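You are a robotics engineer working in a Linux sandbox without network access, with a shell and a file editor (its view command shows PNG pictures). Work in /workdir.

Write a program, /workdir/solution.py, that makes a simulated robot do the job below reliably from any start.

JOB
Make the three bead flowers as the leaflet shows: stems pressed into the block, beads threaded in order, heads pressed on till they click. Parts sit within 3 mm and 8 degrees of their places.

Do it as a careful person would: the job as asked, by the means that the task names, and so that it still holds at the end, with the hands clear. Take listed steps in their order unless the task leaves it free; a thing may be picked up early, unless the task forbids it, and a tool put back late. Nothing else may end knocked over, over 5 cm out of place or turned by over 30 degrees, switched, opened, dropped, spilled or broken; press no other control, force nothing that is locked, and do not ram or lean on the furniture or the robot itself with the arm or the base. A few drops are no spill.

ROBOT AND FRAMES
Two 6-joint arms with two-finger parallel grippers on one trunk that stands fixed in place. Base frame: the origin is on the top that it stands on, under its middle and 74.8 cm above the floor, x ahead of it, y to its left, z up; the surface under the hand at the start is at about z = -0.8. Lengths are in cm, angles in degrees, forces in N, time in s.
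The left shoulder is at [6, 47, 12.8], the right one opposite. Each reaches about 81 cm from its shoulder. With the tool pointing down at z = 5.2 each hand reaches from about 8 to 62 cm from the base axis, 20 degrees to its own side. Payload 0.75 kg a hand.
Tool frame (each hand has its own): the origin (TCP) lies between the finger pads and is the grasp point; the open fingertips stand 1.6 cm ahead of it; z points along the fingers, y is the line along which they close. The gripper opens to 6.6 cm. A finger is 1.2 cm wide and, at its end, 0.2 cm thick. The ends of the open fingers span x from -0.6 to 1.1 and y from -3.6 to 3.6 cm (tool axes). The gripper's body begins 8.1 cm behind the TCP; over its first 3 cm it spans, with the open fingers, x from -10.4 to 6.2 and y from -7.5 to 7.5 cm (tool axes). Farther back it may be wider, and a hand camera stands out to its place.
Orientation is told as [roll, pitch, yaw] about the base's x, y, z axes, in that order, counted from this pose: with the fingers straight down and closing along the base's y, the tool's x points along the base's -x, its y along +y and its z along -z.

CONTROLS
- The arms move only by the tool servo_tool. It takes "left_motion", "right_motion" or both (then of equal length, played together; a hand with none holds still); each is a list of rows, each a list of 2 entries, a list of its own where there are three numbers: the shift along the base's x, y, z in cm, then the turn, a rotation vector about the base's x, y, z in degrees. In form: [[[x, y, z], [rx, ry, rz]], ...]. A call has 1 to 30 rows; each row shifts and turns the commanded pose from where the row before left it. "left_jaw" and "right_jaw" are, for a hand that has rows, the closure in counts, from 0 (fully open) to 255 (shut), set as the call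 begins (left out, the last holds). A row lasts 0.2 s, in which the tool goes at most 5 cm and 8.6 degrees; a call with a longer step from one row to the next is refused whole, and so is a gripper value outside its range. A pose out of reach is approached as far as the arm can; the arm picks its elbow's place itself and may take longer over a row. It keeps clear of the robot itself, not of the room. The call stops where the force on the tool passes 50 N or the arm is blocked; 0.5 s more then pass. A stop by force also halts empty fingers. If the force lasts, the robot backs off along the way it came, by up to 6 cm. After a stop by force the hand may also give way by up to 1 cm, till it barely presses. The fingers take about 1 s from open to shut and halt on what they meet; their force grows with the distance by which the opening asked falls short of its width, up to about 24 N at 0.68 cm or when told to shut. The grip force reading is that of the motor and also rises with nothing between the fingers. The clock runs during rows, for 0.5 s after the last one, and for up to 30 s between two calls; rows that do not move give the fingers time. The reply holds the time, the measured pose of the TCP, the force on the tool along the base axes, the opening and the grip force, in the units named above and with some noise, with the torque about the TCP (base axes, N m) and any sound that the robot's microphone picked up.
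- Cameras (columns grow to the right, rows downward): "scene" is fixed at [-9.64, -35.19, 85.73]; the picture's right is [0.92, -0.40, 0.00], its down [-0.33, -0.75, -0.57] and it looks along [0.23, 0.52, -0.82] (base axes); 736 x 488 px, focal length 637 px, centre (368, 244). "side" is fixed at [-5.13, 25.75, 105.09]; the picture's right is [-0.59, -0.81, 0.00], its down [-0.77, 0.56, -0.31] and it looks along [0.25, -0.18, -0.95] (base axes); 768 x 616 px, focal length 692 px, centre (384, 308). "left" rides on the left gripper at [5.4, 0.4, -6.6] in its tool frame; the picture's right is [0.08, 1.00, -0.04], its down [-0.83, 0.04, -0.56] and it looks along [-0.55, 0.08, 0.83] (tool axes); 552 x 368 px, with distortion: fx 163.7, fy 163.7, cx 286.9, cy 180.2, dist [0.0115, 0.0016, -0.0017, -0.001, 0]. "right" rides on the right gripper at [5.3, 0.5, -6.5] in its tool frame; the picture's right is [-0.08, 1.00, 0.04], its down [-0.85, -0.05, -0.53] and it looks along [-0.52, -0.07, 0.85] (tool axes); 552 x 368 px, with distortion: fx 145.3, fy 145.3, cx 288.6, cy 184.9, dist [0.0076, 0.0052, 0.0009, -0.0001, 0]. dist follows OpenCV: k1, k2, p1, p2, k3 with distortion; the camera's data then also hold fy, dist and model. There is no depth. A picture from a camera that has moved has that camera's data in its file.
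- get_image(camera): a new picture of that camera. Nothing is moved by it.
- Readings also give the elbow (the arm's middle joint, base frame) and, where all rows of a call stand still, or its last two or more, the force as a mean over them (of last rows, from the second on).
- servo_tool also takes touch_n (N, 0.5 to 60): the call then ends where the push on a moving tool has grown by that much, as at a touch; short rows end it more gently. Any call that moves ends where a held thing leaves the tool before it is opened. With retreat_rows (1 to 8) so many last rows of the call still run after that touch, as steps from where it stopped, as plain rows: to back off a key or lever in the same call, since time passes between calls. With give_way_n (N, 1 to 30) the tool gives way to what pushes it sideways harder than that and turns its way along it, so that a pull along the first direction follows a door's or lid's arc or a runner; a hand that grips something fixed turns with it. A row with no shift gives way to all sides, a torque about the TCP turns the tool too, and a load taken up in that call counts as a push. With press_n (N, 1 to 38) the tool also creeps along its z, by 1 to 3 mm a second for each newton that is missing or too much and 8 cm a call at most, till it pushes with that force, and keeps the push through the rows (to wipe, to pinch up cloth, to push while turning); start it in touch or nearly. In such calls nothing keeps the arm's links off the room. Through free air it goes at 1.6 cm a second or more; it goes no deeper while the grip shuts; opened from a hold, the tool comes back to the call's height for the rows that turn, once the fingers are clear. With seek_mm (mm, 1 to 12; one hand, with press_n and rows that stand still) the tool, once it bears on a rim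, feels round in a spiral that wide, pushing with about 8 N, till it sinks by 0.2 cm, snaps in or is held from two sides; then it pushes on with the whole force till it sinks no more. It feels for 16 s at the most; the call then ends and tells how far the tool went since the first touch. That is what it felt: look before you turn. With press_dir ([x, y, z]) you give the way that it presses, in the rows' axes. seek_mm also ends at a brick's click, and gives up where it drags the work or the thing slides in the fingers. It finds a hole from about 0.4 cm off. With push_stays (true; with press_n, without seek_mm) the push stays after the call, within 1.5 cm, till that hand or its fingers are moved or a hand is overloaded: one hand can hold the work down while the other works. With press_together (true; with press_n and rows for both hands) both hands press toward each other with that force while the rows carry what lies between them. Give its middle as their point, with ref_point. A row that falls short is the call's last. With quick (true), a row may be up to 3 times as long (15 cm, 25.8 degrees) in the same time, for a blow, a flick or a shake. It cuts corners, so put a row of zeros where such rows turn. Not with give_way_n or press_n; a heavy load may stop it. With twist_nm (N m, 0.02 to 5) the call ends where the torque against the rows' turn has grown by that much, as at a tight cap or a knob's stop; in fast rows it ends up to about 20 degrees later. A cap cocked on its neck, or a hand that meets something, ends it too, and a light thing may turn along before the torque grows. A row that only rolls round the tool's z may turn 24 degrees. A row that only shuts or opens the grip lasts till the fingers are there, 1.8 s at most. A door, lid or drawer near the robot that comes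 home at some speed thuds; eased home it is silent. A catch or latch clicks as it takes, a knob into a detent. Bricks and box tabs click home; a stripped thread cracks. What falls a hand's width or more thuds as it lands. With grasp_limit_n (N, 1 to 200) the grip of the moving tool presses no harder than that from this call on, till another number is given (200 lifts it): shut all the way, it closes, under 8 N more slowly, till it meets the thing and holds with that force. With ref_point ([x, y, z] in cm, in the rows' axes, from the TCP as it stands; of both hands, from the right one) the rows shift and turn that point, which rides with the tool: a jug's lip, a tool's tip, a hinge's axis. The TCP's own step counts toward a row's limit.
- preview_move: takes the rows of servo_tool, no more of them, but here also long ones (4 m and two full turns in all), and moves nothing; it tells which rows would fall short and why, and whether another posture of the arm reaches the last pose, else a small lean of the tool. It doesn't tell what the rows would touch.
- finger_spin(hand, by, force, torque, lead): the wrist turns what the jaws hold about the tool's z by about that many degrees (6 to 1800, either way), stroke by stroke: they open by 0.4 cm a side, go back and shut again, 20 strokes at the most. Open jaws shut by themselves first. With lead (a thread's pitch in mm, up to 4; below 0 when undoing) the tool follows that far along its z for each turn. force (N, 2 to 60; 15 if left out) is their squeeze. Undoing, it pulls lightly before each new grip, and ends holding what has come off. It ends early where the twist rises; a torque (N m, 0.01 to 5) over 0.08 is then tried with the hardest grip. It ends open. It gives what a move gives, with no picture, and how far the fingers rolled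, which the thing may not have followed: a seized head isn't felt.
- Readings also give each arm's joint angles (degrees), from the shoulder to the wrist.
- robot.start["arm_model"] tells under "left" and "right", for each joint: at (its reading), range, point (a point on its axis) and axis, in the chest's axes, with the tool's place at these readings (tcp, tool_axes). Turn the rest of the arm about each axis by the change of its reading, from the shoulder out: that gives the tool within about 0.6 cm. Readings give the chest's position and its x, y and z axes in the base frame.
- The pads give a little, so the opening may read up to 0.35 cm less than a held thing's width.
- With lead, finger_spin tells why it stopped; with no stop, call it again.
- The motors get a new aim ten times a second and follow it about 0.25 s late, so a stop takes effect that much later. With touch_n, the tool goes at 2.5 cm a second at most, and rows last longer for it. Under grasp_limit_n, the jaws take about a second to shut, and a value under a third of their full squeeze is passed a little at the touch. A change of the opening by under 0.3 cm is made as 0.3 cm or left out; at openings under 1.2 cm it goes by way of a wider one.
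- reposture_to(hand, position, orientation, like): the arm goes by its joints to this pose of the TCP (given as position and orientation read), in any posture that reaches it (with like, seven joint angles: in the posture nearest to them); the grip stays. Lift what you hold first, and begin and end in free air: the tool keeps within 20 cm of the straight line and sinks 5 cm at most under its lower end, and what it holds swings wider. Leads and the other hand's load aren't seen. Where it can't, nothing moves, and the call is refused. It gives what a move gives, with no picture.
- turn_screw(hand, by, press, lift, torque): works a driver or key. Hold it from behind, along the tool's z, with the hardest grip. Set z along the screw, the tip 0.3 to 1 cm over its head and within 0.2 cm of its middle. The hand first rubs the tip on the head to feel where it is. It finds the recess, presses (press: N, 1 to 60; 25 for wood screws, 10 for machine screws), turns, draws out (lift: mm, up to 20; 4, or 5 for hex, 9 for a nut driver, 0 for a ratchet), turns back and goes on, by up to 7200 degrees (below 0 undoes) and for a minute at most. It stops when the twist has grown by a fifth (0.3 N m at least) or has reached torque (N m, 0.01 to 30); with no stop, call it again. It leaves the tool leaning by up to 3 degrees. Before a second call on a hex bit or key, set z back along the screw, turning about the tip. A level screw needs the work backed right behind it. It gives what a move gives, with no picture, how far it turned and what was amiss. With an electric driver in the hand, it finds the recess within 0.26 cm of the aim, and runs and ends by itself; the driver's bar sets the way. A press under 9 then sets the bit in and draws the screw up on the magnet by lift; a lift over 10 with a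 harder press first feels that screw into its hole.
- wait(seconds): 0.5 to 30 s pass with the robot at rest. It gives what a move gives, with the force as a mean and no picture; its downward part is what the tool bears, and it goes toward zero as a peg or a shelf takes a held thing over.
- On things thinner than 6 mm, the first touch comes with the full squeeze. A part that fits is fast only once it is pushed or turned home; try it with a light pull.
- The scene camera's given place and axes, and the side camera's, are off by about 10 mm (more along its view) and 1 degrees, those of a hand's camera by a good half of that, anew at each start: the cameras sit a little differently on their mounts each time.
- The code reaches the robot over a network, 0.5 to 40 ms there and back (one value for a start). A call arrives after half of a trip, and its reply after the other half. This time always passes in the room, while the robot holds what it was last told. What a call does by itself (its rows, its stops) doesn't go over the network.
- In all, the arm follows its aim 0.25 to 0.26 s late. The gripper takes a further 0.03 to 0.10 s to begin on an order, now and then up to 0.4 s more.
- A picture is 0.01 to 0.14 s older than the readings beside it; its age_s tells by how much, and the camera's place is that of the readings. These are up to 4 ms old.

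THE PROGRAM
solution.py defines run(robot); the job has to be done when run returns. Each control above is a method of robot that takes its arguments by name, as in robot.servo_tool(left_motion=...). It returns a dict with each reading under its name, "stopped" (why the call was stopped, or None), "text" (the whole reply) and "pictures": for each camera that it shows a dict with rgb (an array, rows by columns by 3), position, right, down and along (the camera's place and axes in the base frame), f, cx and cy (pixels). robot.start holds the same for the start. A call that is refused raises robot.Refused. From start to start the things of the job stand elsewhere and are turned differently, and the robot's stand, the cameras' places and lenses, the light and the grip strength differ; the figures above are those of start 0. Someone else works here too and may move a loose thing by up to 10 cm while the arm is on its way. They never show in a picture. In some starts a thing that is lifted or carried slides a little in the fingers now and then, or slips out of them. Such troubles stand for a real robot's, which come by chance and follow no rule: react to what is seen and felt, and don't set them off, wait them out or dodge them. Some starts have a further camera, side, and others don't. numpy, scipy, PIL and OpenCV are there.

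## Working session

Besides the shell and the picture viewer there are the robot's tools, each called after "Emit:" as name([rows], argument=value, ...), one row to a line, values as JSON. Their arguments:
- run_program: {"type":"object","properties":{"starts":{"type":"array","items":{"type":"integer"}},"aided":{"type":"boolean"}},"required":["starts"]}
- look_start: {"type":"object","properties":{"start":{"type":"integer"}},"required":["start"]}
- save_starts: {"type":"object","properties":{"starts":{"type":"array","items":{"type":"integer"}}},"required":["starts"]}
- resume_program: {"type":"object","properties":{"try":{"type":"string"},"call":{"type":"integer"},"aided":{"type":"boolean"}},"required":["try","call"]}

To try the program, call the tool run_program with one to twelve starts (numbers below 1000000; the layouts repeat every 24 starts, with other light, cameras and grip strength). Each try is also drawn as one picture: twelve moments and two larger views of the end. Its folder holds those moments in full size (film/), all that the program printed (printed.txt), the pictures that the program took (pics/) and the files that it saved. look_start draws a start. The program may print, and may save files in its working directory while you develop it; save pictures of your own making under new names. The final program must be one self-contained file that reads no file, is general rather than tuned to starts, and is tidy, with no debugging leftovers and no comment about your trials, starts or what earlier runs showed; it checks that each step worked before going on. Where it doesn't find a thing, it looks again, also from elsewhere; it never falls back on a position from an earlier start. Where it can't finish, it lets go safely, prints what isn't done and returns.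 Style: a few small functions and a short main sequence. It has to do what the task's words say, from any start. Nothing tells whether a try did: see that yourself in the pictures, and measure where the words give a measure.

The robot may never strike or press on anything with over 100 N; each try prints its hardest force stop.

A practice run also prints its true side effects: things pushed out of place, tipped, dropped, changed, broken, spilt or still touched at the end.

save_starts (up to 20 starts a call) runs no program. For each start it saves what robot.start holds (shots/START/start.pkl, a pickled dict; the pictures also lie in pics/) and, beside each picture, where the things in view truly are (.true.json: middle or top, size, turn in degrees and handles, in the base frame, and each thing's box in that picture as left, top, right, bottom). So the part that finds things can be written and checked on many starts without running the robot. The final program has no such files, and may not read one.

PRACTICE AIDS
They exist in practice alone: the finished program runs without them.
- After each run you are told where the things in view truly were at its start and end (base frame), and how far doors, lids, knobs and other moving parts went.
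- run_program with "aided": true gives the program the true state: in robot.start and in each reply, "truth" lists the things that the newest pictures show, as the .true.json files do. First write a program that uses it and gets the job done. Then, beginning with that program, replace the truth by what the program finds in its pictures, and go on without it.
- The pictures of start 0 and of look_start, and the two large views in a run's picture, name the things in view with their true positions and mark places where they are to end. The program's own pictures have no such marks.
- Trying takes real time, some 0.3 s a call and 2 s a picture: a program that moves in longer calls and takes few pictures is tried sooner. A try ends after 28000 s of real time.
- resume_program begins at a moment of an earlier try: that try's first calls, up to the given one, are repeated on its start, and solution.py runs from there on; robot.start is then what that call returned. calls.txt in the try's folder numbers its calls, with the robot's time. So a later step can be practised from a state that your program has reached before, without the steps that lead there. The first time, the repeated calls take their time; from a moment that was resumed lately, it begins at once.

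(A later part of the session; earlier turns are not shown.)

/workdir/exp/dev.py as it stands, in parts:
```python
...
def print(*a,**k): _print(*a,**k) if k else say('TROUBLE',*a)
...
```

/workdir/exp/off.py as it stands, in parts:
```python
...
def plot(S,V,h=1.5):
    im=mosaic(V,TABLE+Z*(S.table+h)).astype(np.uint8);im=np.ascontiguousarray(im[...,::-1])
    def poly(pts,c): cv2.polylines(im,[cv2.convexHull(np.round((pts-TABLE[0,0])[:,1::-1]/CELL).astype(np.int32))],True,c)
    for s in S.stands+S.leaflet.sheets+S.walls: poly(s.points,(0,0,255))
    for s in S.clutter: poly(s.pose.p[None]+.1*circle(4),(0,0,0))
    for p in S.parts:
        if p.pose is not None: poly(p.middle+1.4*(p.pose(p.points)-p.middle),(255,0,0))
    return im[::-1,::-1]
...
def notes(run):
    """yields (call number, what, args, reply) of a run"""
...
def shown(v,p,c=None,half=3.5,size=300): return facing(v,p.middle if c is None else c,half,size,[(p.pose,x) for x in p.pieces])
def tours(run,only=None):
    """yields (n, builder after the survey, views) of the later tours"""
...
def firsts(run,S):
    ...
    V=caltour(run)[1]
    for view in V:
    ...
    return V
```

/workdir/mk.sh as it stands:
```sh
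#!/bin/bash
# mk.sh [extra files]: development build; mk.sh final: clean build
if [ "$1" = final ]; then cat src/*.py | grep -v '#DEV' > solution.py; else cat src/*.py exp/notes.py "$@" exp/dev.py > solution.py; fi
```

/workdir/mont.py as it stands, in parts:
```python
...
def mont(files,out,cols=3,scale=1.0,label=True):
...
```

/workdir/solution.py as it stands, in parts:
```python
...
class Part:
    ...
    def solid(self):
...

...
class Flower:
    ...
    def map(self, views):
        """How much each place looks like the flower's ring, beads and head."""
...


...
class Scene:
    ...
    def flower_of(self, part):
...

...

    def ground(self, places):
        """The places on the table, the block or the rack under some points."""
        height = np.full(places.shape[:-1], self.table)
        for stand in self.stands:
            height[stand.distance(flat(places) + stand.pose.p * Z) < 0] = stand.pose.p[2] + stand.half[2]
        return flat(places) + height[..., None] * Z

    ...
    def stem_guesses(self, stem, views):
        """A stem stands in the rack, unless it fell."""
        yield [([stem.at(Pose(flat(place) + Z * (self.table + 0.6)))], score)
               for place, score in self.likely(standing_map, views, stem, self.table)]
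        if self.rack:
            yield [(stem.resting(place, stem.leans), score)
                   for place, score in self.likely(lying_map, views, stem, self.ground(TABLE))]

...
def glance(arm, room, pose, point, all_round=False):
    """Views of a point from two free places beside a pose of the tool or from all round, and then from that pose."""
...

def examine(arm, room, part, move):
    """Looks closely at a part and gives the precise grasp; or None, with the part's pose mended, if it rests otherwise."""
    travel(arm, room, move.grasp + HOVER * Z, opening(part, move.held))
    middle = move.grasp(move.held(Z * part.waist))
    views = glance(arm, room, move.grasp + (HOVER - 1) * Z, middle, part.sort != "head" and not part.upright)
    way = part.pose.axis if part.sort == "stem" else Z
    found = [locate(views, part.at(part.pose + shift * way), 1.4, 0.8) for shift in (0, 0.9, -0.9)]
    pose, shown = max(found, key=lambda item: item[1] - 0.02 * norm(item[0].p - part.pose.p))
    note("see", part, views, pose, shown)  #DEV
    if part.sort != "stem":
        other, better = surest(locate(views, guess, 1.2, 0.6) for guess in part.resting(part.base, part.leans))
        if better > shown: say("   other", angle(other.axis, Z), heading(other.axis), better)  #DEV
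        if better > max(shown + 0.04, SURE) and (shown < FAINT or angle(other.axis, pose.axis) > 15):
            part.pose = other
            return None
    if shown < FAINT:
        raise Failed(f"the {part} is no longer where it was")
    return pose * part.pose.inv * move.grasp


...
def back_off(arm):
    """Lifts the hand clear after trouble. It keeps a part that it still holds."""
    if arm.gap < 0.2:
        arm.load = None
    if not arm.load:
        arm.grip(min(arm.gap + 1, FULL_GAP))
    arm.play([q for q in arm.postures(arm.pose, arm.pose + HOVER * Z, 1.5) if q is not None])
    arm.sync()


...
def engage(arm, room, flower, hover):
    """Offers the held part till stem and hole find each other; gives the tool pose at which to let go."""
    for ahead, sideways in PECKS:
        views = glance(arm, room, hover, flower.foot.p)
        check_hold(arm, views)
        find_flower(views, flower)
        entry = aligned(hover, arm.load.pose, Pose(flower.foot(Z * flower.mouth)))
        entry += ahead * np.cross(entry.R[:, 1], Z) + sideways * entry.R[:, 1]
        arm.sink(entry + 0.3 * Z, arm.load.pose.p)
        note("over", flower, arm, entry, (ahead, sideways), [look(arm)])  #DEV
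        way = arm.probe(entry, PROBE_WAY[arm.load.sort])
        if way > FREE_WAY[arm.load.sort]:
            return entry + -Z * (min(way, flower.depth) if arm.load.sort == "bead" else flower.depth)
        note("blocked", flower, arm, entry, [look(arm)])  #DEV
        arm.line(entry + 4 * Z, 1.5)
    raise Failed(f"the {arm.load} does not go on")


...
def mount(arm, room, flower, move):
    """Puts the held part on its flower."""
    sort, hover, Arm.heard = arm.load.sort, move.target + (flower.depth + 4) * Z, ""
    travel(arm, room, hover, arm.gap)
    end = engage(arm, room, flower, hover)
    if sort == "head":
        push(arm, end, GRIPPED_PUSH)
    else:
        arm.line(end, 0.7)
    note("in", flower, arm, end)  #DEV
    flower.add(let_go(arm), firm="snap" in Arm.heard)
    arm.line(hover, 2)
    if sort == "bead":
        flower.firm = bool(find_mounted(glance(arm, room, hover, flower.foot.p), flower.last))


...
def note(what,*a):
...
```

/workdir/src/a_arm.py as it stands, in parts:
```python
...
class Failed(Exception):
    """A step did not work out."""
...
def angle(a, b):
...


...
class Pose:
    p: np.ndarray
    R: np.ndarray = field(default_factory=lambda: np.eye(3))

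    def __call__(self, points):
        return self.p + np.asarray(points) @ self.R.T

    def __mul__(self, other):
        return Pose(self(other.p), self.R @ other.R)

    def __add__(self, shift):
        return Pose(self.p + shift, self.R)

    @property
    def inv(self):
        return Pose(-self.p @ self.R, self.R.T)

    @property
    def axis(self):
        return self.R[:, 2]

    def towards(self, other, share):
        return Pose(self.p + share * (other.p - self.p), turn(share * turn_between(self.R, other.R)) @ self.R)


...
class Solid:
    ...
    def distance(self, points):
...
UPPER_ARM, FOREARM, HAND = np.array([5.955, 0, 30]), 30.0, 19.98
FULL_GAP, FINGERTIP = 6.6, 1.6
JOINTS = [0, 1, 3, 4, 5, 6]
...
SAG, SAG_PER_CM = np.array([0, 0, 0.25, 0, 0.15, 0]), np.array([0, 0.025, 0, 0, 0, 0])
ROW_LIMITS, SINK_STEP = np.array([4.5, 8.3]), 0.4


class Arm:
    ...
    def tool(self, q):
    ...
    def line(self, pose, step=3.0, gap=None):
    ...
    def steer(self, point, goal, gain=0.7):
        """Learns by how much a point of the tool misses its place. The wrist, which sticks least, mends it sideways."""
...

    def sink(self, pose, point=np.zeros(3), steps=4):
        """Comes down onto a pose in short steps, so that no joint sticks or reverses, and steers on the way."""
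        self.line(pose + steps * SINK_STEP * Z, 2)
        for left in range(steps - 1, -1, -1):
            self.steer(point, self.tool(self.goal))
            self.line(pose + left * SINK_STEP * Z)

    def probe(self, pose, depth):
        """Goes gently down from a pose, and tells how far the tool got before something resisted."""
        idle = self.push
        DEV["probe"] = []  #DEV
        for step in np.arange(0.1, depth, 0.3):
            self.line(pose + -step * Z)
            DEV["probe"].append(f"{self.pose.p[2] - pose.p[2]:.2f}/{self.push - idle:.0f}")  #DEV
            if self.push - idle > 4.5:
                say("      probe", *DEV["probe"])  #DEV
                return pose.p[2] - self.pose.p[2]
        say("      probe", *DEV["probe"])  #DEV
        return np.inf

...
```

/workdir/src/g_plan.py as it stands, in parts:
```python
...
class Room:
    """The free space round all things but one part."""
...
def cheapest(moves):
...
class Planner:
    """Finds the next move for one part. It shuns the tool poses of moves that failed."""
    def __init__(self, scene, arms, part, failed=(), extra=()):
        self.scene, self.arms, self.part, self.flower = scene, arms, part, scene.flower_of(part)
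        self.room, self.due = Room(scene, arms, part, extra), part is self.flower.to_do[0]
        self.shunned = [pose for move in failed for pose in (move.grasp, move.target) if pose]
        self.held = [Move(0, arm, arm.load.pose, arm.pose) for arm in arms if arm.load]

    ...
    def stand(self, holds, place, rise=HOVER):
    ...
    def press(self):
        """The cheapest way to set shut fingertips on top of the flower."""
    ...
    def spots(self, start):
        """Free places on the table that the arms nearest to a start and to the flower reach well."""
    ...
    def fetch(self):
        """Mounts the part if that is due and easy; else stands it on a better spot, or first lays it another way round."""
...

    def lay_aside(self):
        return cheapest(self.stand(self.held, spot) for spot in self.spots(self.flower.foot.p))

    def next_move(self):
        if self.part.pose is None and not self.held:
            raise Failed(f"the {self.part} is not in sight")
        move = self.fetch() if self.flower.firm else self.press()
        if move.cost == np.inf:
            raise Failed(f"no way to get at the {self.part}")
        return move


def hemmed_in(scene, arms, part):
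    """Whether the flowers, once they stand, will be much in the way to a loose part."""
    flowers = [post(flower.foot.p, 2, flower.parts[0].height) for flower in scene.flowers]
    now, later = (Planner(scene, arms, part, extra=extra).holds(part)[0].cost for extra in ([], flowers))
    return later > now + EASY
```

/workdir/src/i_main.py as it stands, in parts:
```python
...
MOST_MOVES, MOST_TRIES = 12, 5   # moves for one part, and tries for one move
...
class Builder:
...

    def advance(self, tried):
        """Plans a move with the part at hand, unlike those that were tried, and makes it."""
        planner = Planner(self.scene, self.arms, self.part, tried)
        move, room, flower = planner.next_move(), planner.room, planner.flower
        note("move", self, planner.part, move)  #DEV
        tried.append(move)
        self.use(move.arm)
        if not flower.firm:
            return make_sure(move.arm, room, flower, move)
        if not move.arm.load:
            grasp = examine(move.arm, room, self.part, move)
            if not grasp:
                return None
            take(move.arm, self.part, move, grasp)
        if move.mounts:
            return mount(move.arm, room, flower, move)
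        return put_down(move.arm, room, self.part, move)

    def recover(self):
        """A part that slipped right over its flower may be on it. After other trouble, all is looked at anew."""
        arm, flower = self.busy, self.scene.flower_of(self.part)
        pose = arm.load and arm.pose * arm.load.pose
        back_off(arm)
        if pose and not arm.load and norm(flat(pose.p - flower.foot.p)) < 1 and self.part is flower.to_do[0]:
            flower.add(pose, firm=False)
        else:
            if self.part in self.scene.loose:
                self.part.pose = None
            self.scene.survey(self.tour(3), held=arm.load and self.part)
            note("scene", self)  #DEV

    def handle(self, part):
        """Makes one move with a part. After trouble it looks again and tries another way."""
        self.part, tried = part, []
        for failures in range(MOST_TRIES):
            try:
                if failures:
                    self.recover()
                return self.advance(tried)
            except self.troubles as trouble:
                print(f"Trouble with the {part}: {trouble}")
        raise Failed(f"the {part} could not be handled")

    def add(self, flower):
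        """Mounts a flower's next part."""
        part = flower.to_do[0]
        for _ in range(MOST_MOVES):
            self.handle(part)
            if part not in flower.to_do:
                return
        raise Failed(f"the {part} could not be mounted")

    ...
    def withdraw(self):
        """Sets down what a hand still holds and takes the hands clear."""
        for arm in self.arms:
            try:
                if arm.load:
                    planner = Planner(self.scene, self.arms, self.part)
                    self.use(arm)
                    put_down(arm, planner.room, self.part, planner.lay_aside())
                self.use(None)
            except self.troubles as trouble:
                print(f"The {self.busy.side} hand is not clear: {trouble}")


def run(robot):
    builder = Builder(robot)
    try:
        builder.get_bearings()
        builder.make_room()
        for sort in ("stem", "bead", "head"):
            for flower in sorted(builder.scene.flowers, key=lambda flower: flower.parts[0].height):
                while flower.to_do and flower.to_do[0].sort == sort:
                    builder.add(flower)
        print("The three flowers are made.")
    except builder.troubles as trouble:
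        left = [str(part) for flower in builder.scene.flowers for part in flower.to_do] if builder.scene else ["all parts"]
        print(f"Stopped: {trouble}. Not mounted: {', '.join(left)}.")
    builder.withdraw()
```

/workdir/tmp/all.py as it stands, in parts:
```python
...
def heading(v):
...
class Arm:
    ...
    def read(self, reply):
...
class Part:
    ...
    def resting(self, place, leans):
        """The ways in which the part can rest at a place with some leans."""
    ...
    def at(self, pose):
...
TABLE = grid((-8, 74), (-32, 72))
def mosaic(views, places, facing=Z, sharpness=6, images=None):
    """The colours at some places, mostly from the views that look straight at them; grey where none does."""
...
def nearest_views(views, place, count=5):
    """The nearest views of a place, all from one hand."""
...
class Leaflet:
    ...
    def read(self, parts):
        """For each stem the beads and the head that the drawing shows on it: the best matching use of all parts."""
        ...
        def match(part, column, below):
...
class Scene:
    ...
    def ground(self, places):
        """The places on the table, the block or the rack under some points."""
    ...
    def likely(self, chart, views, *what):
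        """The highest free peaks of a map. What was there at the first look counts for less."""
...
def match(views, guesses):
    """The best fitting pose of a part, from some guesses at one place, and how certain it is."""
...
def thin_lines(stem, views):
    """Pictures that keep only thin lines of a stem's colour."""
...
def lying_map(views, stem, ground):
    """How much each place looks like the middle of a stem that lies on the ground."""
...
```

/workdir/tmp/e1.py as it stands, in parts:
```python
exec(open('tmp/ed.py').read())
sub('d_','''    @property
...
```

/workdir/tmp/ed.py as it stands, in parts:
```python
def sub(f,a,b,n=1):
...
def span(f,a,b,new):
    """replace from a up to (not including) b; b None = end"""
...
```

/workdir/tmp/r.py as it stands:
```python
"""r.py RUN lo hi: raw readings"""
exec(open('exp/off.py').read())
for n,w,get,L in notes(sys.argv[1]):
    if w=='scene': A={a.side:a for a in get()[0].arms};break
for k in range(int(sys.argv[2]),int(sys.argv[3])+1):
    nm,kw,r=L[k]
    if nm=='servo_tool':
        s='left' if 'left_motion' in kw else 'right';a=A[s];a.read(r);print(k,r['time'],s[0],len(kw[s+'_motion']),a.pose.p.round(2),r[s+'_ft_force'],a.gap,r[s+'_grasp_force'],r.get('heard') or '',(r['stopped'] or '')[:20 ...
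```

```bash
cd /workdir && export OMP_NUM_THREADS=1 OPENBLAS_NUM_THREADS=1; sed -n 80,120p exp/off.py; cat tmp/t.py; cat > tmp/q.py <<'E'
exec(open('exp/off.py').read())
ims=[]
for run,k in(('033_start121',120),('033_start122',1092),('033_start125',120)):
    for n,B,V in tours(run,[k]):
        ims.append(plot(B.scene,V,.5))
mont(ims,'tmp/a.png',3)
E
python tmp/q.py
```

```text
    for n,w,get,L in notes(run):
        if w=='scene' and last and (only is None or n in only):
            B=get()[0];A={a.side:a for a in B.arms};V=[]
            for i in range(last+1,n+1):
                nm,k,r=L[i]
                if nm=='get_image':
                    p=r['pictures'][k['camera']];V.append(View(dict(p,rgb=cv2.imdecode(p['rgb'],1)),A[k['camera']]))
                elif 'left_position' in r: [a.read(r) for a in A.values()]
            yield n,B,V
        last=n or 1
def between(run,lo,hi):
    """the builder as last noted before call lo, and the views of calls lo..hi"""
    for n,w,get,L in notes(run):
        if n>lo: break
        if w in('scene','move'): g=get
    B=g()[0];A={a.side:a for a in B.arms};V=[]
    for nm,k,r in L[lo:hi+1]:
        if nm=='get_image':
            if k['camera'] in A: p=r['pictures'][k['camera']];V.append(View(dict(p,rgb=cv2.imdecode(p['rgb'],1)),A[k['camera']]))
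        elif 'left_position' in r: [a.read(r) for a in A.values()]
    return B,V,L
def fresh(p):
    """a noted part with today's model"""
    k=next(x for x in KIT if str(x)==str(p));k=k.scaled(p.waist/k.waist).at(p.pose);vars(p).update(vars(k));return p
def modern(x):
    if isinstance(x,Part) and x.sort!='flower': fresh(x)
    if isinstance(x,Scene) and isinstance(x.rack,list): x.rack=x.rack[0]
    if isinstance(x,Scene): x.first_views=None
    return x
KIT=kit()
def firsts(run,S):
    if '/' not in run: run=sorted(glob.glob(f'runs/{run}*'))[0]
    V=caltour(run)[1]
    for view in V:
        for sheet in S.leaflet.sheets: view.hide(sheet.pose(lattice(np.linspace(-1, 1, 9), np.linspace(-0.7, 1, 9), [1]) * sheet.half))
    return V
"""t.py RUN n...: redo later surveys"""
exec(open('exp/off.py').read())
if sys.argv[-1]!='v': say=lambda *a:a[0]=='   block' and print('%.2f'%a[1],end=' ')
for n,B,V in tours(sys.argv[1],[int(a) for a in sys.argv[2:] if a!='v'] or None):
    S=B.scene;S.first_views=firsts(sys.argv[1],S);t=time.time()
    try: S.survey(V)
    except Failed as e: print(n,e);continue
    print(n,'%.0fs'%(time.time()-t),S.block.p.round(1),round(heading(S.block.R[:,0]),1),'missing',[str(p) for p in S.loose if p.pose is None],[(str(p),p.middle.round(1).tolist(),round(heading(p.pose.axis)),round(angle(p.pose.axis,Z))) for p in S.loose if p.pose and (p.upright==(p.colour=='red') or p.pose.p[2]>S.table+2)],flush=True)
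```

View /workdir/tmp/a.png

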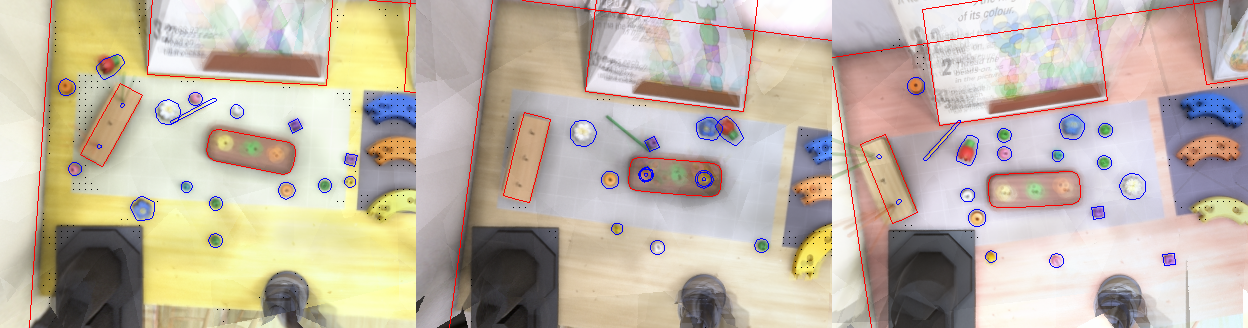

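```bash
cd /workdir && export OMP_NUM_THREADS=1 OPENBLAS_NUM_THREADS=1; cat > tmp/q.py <<'E'
exec(open('exp/off.py').read())
R={}
for run in sorted(glob.glob('runs/03[13]_*')):
    for n,w,get,L in notes(run):
        if w in('grip','over','put'):
            k=n+(w=='put');s='left' if 'left_motion' in L[k-1][1] else 'right'
            f=np.array([L[i][2][s+'_ft_force'][2] for i in range(k-5,k)]);R.setdefault(w,[]).append(f)
            if w!='put' and (f[1:4]-f[0]).max()>4: print(run,n,w,f)
for w,f in R.items():
    f=np.array(f);print(w,len(f));print(np.percentile(f-f[:,:1],[50,90,99,100],axis=0).round(1),np.percentile(f,[0,50,99,100],axis=0).round(1))
E
python tmp/q.py; python - <<'E'
exec(open('/workdir/exp/off.py').read())
L=next(notes('033_start122'))[3]
for x in L[200:233]:
    for t in x[2].get('truth') or []:
        if 'long' in t['name']: print(t);raise SystemExit
E
```

```text
runs/031_start107 751 grip [20.8 30.8 30.2 36.5 49.3]
grip 353
[[ 0.   0.   0.1  0.1  0.1]
 [ 0.   1.   1.2  1.3  1.3]
 [ 0.   2.   2.7  2.7 10.4]
 [ 0.  10.   9.4 15.7 28.5]] [[-2.  -0.3 -0.5  0.6  0. ]
 [ 1.8  1.9  1.9  2.   2. ]
 [ 3.2  3.1  3.5  3.3 12.4]
 [20.8 30.8 30.2 36.5 49.3]]
over 321
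[[0.  0.3 0.3 0.4 0.3]
 [0.  1.3 1.4 1.5 1.6]
 [0.  2.4 2.4 2.3 2.5]
 [0.  3.1 2.7 3.2 3.2]] [[-1.4 -0.6 -0.5 -0.1 -1. ]
 [ 1.5  1.8  1.8  1.9  1.9]
 [ 3.   3.1  3.2  3.1  3.1]
 [ 3.5  3.9  3.6  3.5  3.2]]
put 52
[[ 0.   0.  -0.1 -0.2  3.6]
 [ 0.   1.   1.   1.   8.2]
 [ 0.   1.6  1.7  1.5 11.3]
 [ 0.   1.8  1.7  1.6 11.3]] [[ 0.4  0.7  0.5  0.7  1.3]
 [ 1.8  1.6  1.7  1.8  5.3]
 [ 3.1  2.8  2.7  3.6 13.1]
 [ 3.3  2.9  2.8  3.9 13.4]]
{'name': 'long stem', 'centre': [40.5, 19.0, -0.1], 'size': [0.6, 0.6, 14.2], 'yaw': -39.0, 'tilt': 90, 'foot_top_z': [-0.5, 0.3]}
```

```bash
cd /workdir && export OMP_NUM_THREADS=1 OPENBLAS_NUM_THREADS=1; cat tmp/l.sh; sh tmp/l.sh 031_start107 735 760 | cut -c1-250; python tmp/r.py 031_start107 738 753
```

```text
#!/bin/bash
# l.sh RUN lo hi : log lines between two calls
awk -v lo=$2 -v hi=$3 '{n=substr($1,2)+0} n>=lo&&n<=hi' runs/$1/out.txt | grep -v "True \[\|False \[" | sed 's/ err \[nan nan nan\] None//; s/ true None//; s/; the commanded pose is now.*//; s/  */ /g' | cut -c1-${4:-170}
[736 756s] block 0.32
[736 756s] SCENE scale 1.03 table -0.72 missing [] lying ['red head'] [4, 1, 4]
[736 756s] MOVE green bead left mount 5.09 [32.29 2.85 1.55] 10 -> [30.58 23.29 13.74] 10
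[745 772s] see 3 moved [ 0.02 -0.01 -0.05] lean 0.08 cert 0.65
[751 778s] grip miss [0.94 0.57 3.81] gap 0.00 2.46 push 41.80
[751 778s] TROUBLE Trouble with the green bead: the fingers have no good hold of the green bead
738 767.7 l 14 [31.91  2.73 11.5 ] [-3.2, 5.3, -1.9] 4.17 0.1  
739 768.5 l 1 [32.04  2.54  7.67] [-0.4, -0.8, 1.6] 4.17 0.1  
740 769.4 l 2 [35.33  1.1   6.52] [-5.1, 7.4, -0.8] 4.17 0.2  
742 770.8 l 2 [38.88  2.47  6.6 ] [-4.6, 7.8, -1.2] 4.17 0.1  
744 772.4 l 3 [32.24  2.83  6.16] [4.1, -7.3, -0.3] 4.17 0.0  
746 773.9 l 2 [32.72  2.6   5.4 ] [1.1, 0.5, 20.8] 4.17 0.1  
747 774.6 l 1 [32.7   2.56  5.42] [2.4, -3.2, 30.8] 4.17 0.1  
748 775.3 l 1 [32.63  2.55  5.44] [-0.5, 4.6, 30.2] 4.17 0.1  
749 776.1 l 1 [32.61  2.54  5.44] [1.0, 0.6, 36.5] 4.17 0.0  
750 776.8 l 1 [32.61  2.52  5.44] [2.3, 1.0, 49.3] 4.17 0.1  
751 778.5 l 3 [32.6   2.53  5.44] [0.7, 4.7, 41.8] 0.0 24.7  
752 779.9 l 3 [32.59  2.52  5.43] [0.7, 0.3, 47.9] 1.0 0.0  
753 781.6 l 6 [31.76  3.52  9.36] [0.2, 0.4, -3.0] 1.0 0.1  
```

```bash
cd /workdir && export OMP_NUM_THREADS=1 OPENBLAS_NUM_THREADS=1; cat > tmp/q.py <<'E'
exec(open('exp/off.py').read())
for n,B,V in tours('033_start122',[286]):
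    S=B.scene;p=next(p for p in S.parts if str(p)=='green stem');S.first_views=firsts('033_start122',S)
    for pl,sc in S.likely(lying_map,V,p,S.ground(TABLE))[:5]:
        pose,sh=match(V,p.resting(pl,p.leans));print(pl,sc,pose(Z*p.height/2),heading(pose.axis),sh)
    pl=np.array([40.5,19,S.table]);pose,sh=match(V,p.resting(pl,p.leans));print(pl,pose(Z*p.height/2),heading(pose.axis),sh)
    W=nearest_views(V,pl);m=lying_map(V,p,S.ground(TABLE));l=mosaic(V, S.ground(TABLE) + Z * p.radius, images=thin_lines(p, V))[..., 0]
    mont([shown(v,p.at(pose),pl,8,230) for v in W]+[cv2.resize(cv2.merge([np.clip(400*x[::-1,::-1],0,255).astype(np.uint8)]*3),(230,230)) for x in(m,l)],'tmp/a.png',6)
E
python tmp/q.py
```

```text
[40.5  19.   -0.74] 0.2647979 [43.06 21.89 -0.57] -128.98537894828385 0.48472741535350455
[ 68.5  -14.75  -0.74] 0.14452192 [ 69.09 -10.11   1.66] -95.84042064670517 0.06594352116120043
[  7.   -26.25  -0.74] 0.07321291 [  9.91 -29.82  -0.04] 123.13891986373572 0.2895882774627067
[  8.25 -19.5   -0.74] 0.073162995 [ 11.52 -23.1    1.67] 132.69207284979302 0.23104414544690077
[68.75  9.25 -0.74] 0.06330391 [65.11  5.11  1.62] 48.28549689169696 0.13663358055055141
[40.5  19.   -0.74] [43.78 22.73 -0.67] -129.03196582943013 0.45998025754639377
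```

View /workdir/tmp/a.png

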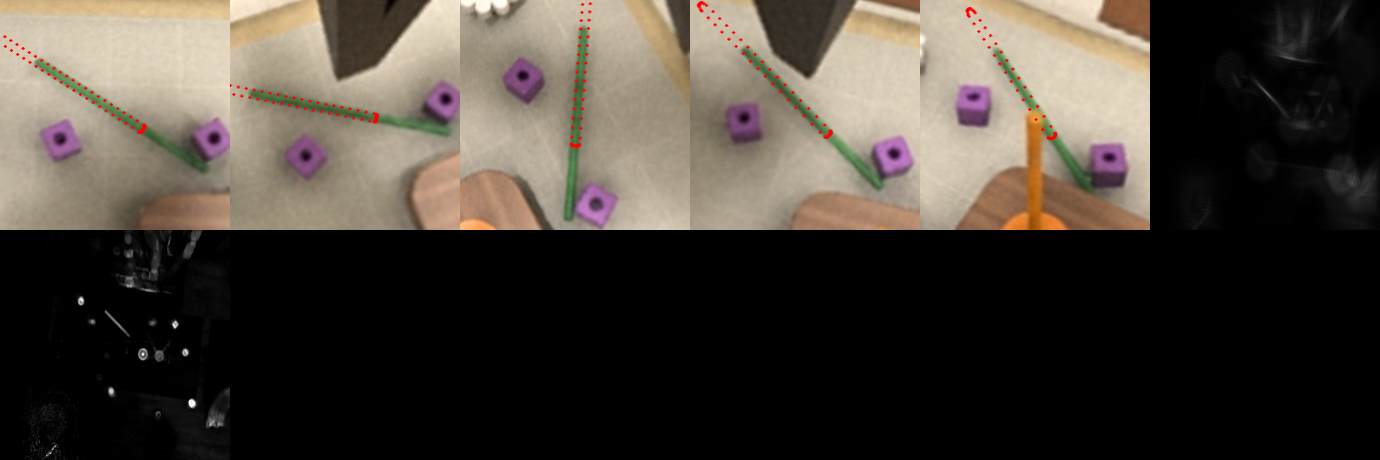

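```bash
cd /workdir && export OMP_NUM_THREADS=1 OPENBLAS_NUM_THREADS=1; cat tmp/ed.py; python - <<'E'
exec(open('tmp/ed.py').read())
sub('f_','''            yield [(stem.resting(place, stem.leans), score)
''','''            yield [(replace(stem, waist=stem.height / 2).resting(place, stem.leans), score)
''')
sub('f_','''    @property
    def stands(self):''','''    @property
    def to_do(self):
        """The parts that are still to be mounted, in the order of the leaflet's steps and from low flowers to high ones."""
        parts = [part for flower in sorted(self.flowers, key=lambda flower: flower.parts[0].height) for part in flower.to_do]
        return sorted(parts, key=lambda part: ("stem", "bead", "head").index(part.sort))

    @property
    def stands(self):''')
sub('f_','''    def ground(self, places):''','''    def neighbours(self, part):
        """The loose beads and heads close to a part, the nearest first."""
        gaps = {other: part.solid.distance(other.middle) - other.radius
                for other in self.loose if other.pose and other.sort != "stem" and other is not part}
        return [other for other in sorted(gaps, key=gaps.get) if gaps[other] < 3]

    def ground(self, places):''')
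span('a_','''    def sink(self''','''    def probe(''','''    def sink(self, pose, point):
        """Comes down onto a pose in short steps, so that no joint sticks or reverses, and steers on the way."""
        for left in range(4, -1, -1):
            self.line(pose + left * SINK_STEP * Z, 2)
            if self.push > TOUCH or not left:
                break
            self.steer(point, self.tool(self.goal))
        if self.pose.p[2] > pose.p[2] + 1.2:
            raise Failed("something is in the hand's way")

''')
sub('a_','''ROW_LIMITS, SINK_STEP = np.array([4.5, 8.3]), 0.4
''','''ROW_LIMITS, SINK_STEP = np.array([4.5, 8.3]), 0.4
TOUCH = 8   # an upward force that friction in the joints does not explain
''')
span('g_','''    def lay_aside(self):''','''def hemmed_in(''','''    def lay_aside(self):
        move = cheapest(self.stand(self.held, spot) for spot in self.spots(self.flower.foot.p))
        if move.cost == np.inf:
            raise Failed(f"no room for the {self.part}")
        return move

    def next_move(self):
        return self.press() if self.due and not self.flower.firm else self.fetch()


''')
sub('g_','part is self.flower.to_do[0]','part is scene.to_do[0]')
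sub('h_','''        views = glance(arm, room, hover, flower.foot.p)
        check_hold''','''        views = glance(arm, room, hover, flower.foot.p, leans_back(hover))
        check_hold''')
sub('h_','''def examine(''','''def leans_back(pose):
    """Whether the fingers stand between the camera and what is below them."""
    return angle(pose.R[:, 0], Z) < 65


def examine(''')
sub('h_','glance(arm, room, hover, flower.foot.p), flower.last))','glance(arm, room, hover, flower.foot.p, leans_back(hover)), flower.last))')
span('i_','''    def advance(self''','''        tried.append(move)''','''    def plan(self, part, tried):
        """The next move for a part or, where the fingers can't get at it, for a neighbour that is in their way."""
        holding = any(arm.load for arm in self.arms)
        if not holding and part.pose is None:
            raise Failed(f"the {part} is not in sight")
        for candidate in [self.part] if holding else [part, *self.scene.neighbours(part)]:
            move = Planner(self.scene, self.arms, candidate, tried).next_move()
            if move.cost < np.inf:
                return candidate, move
        raise Failed(f"no way to get at the {part}")

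    def advance(self, part, tried):
        """Plans a move that is unlike those that were tried, and makes it."""
        self.part, move = self.plan(part, tried)
        room, flower = Room(self.scene, self.arms, self.part), self.scene.flower_of(self.part)
        note("move", self, self.part, move)  #DEV
''')
sub('i_','''        if not flower.firm:
            return make_sure''','''        if self.part not in self.scene.loose:
            return make_sure''')
sub('i_','return self.advance(tried)','return self.advance(part, tried)')
sub('i_','self.part is flower.to_do[0]','self.part is self.scene.to_do[0]')
span('i_','''    def add(self, flower):''','''        raise Failed(f"the {part} could not be mounted")''','''    def add(self, part):
        """Mounts a part."""
        for _ in range(MOST_MOVES):
            self.handle(part)
            if part not in self.scene.to_do:
                return
''')
sub('i_','''                if arm.load:
                    planner''','''                if arm.load and arm.gap > EMPTY_GAP:
                    planner''')
sub('h_','if arm.gap < 0.2:','if arm.gap < EMPTY_GAP:')
sub('a_','FULL_GAP, FINGERTIP = 6.6, 1.6','FULL_GAP, EMPTY_GAP, FINGERTIP = 6.6, 0.2, 1.6')
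span('i_','''        for sort in ("stem", "bead", "head"):''','''    builder.withdraw()''','''        for part in builder.scene.to_do:
            builder.add(part)
        print("The three flowers are made.")
    except builder.troubles as trouble:
        left = ", ".join(map(str, builder.scene.to_do)) if builder.scene else "all parts"
        print(f"Stopped: {trouble}. Not mounted: {left}.")
''')
E
sed -n '/def sink/,/def probe/p' src/a_arm.py; sed -n '/def lay_aside/,$p' src/g_plan.py; tail -22 src/i_main.py; cat mk.sh; ./mk.sh; python -m pyflakes solution.py | head
```

```text
def sub(f,a,b,n=1):
    f='src/'+[x for x in __import__('os').listdir('src') if x.startswith(f)][0] if '/' not in f else f
    s=open(f).read();assert s.count(a)==n,(f,a[:60],s.count(a));open(f,'w').write(s.replace(a,b))
def span(f,a,b,new):
    """replace from a up to (not including) b; b None = end"""
    f='src/'+[x for x in __import__('os').listdir('src') if x.startswith(f)][0] if '/' not in f else f
    s=open(f).read();assert s.count(a)==1,(f,a,s.count(a));i=s.index(a);j=s.index(b,i+1) if b else len(s);open(f,'w').write(s[:i]+new+s[j:])
    def sink(self, pose, point):
        """Comes down onto a pose in short steps, so that no joint sticks or reverses, and steers on the way."""
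        for left in range(4, -1, -1):
            self.line(pose + left * SINK_STEP * Z, 2)
            if self.push > TOUCH or not left:
                break
            self.steer(point, self.tool(self.goal))
        if self.pose.p[2] > pose.p[2] + 1.2:
            raise Failed("something is in the hand's way")

    def probe(self, pose, depth):
    def lay_aside(self):
        move = cheapest(self.stand(self.held, spot) for spot in self.spots(self.flower.foot.p))
        if move.cost == np.inf:
            raise Failed(f"no room for the {self.part}")
        return move

    def next_move(self):
        return self.press() if self.due and not self.flower.firm else self.fetch()


def hemmed_in(scene, arms, part):
    """Whether the flowers, once they stand, will be much in the way to a loose part."""
    flowers = [post(flower.foot.p, 2, flower.parts[0].height) for flower in scene.flowers]
    now, later = (Planner(scene, arms, part, extra=extra).holds(part)[0].cost for extra in ([], flowers))
    return later > now + EASY
            try:
                if arm.load and arm.gap > EMPTY_GAP:
                    planner = Planner(self.scene, self.arms, self.part)
                    self.use(arm)
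                    put_down(arm, planner.room, self.part, planner.lay_aside())
                self.use(None)
            except self.troubles as trouble:
                print(f"The {self.busy.side} hand is not clear: {trouble}")


def run(robot):
    builder = Builder(robot)
    try:
        builder.get_bearings()
        builder.make_room()
        for part in builder.scene.to_do:
            builder.add(part)
        print("The three flowers are made.")
    except builder.troubles as trouble:
        left = ", ".join(map(str, builder.scene.to_do)) if builder.scene else "all parts"
        print(f"Stopped: {trouble}. Not mounted: {left}.")
    builder.withdraw()
#!/bin/bash
# mk.sh [extra files]: development build; mk.sh final: clean build
if [ "$1" = final ]; then cat src/*.py | grep -v '#DEV' > solution.py; else cat src/*.py exp/notes.py "$@" exp/dev.py > solution.py; fi
python3.13: No module named pyflakes
```

```bash
cd /workdir && export OMP_NUM_THREADS=1 OPENBLAS_NUM_THREADS=1; python - <<'E'
exec(open('tmp/ed.py').read())
sub('i_','''                return self.advance(part, tried)
''','''                if part in self.scene.to_do:
                    self.advance(part, tried)
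                return
''')
E
cat tmp/plan.py; cat tmp/sum2.py; ./mk.sh; python -c "import ast;ast.parse(open('solution.py').read())"
```

```text
exec(open('exp/off.py').read())
for run in sorted(glob.glob(sys.argv[1])):
    A,V,T,P=caltour(run);S=pickle.load(open('tmp/scene_%s.pkl'%run[5:],'rb'));t=time.time();out=[]
    for a in A: a.goal=a.joints
    for p in S.loose:
        if p.sort!='stem' and hemmed_in(S,A,p):
            m=Planner(S,A,p).next_move();out.append('EARLY %s %s%.0f'%(p,m.arm.side[0],m.cost));p.pose=m.target*m.held
    for sort in('stem','bead','head'):
        for f in sorted(S.flowers,key=lambda f:f.parts[0].height):
            while f.done<len(f.parts) and f.parts[f.done].sort==sort:
                p=f.parts[f.done];o=''
                for k in range(4):
                    try:
                        pl=Planner(S,A,p);m=pl.next_move();a=m.arm;gap=opening(p,m.held)
                        a.load=None;r1=pl.room.route(a,a.joints_for(m.grasp+HOVER*Z),gap);a.goal=r1[-1];a.load=p.at(m.held)
                        r2=pl.room.route(a,a.joints_for(m.target+(f.depth+4 if m.mounts else HOVER)*Z),gap);a.goal=r2[-1]
                    except Failed as e: o+=' FAIL '+str(e);break
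                    tl=lambda g:round(np.degrees(np.arcsin(-g.R[2,0])))
                    if not m.mounts or m.cost>9 or k: o+=' %s%.0f(%d,%d)'%(a.side[0],m.cost,tl(m.grasp),tl(m.target))
                    p.pose=m.target*m.held;a.load=None
                    if m.mounts: break
                f.done+=1;f.stand(f.foot)
                if o: out.append(p.colour[:3]+p.sort[0]+o)
    print(run[-2:],'%.0fs'%(time.time()-t),'; '.join(out))
"""sum2.py RUN: only the unusual moves"""
import sys,subprocess,re
n=0
for l in subprocess.run(['python','tmp/sum.py']+sys.argv[1:2],capture_output=True,text=True).stdout.split('\n'):
    low=[float(x) for x in re.findall(r'(?:see\d|h|c|sits\d)(\.\d\d)',l)]
    if l[:2]=='==': n=0
    if l and (not l[0].isdigit() or l.count('>')>1 or min(low or [0])<(.3 if 'redh' in l else .42) or (' P ' in l and 'SNAP' not in l) or re.search(r'see[12]',l)):
        n+=1
        l=re.sub(r'scale \S+ table \S+ |missing \[\] |lying \[.red head.\] |TROUBLE (Trouble with the )?|(?<=\d) \d+s(?=\])','',l)
        if n<int((sys.argv[2:] or [16])[0]) or 'Stopped' in l or 'made' in l: print(l[:190])
```

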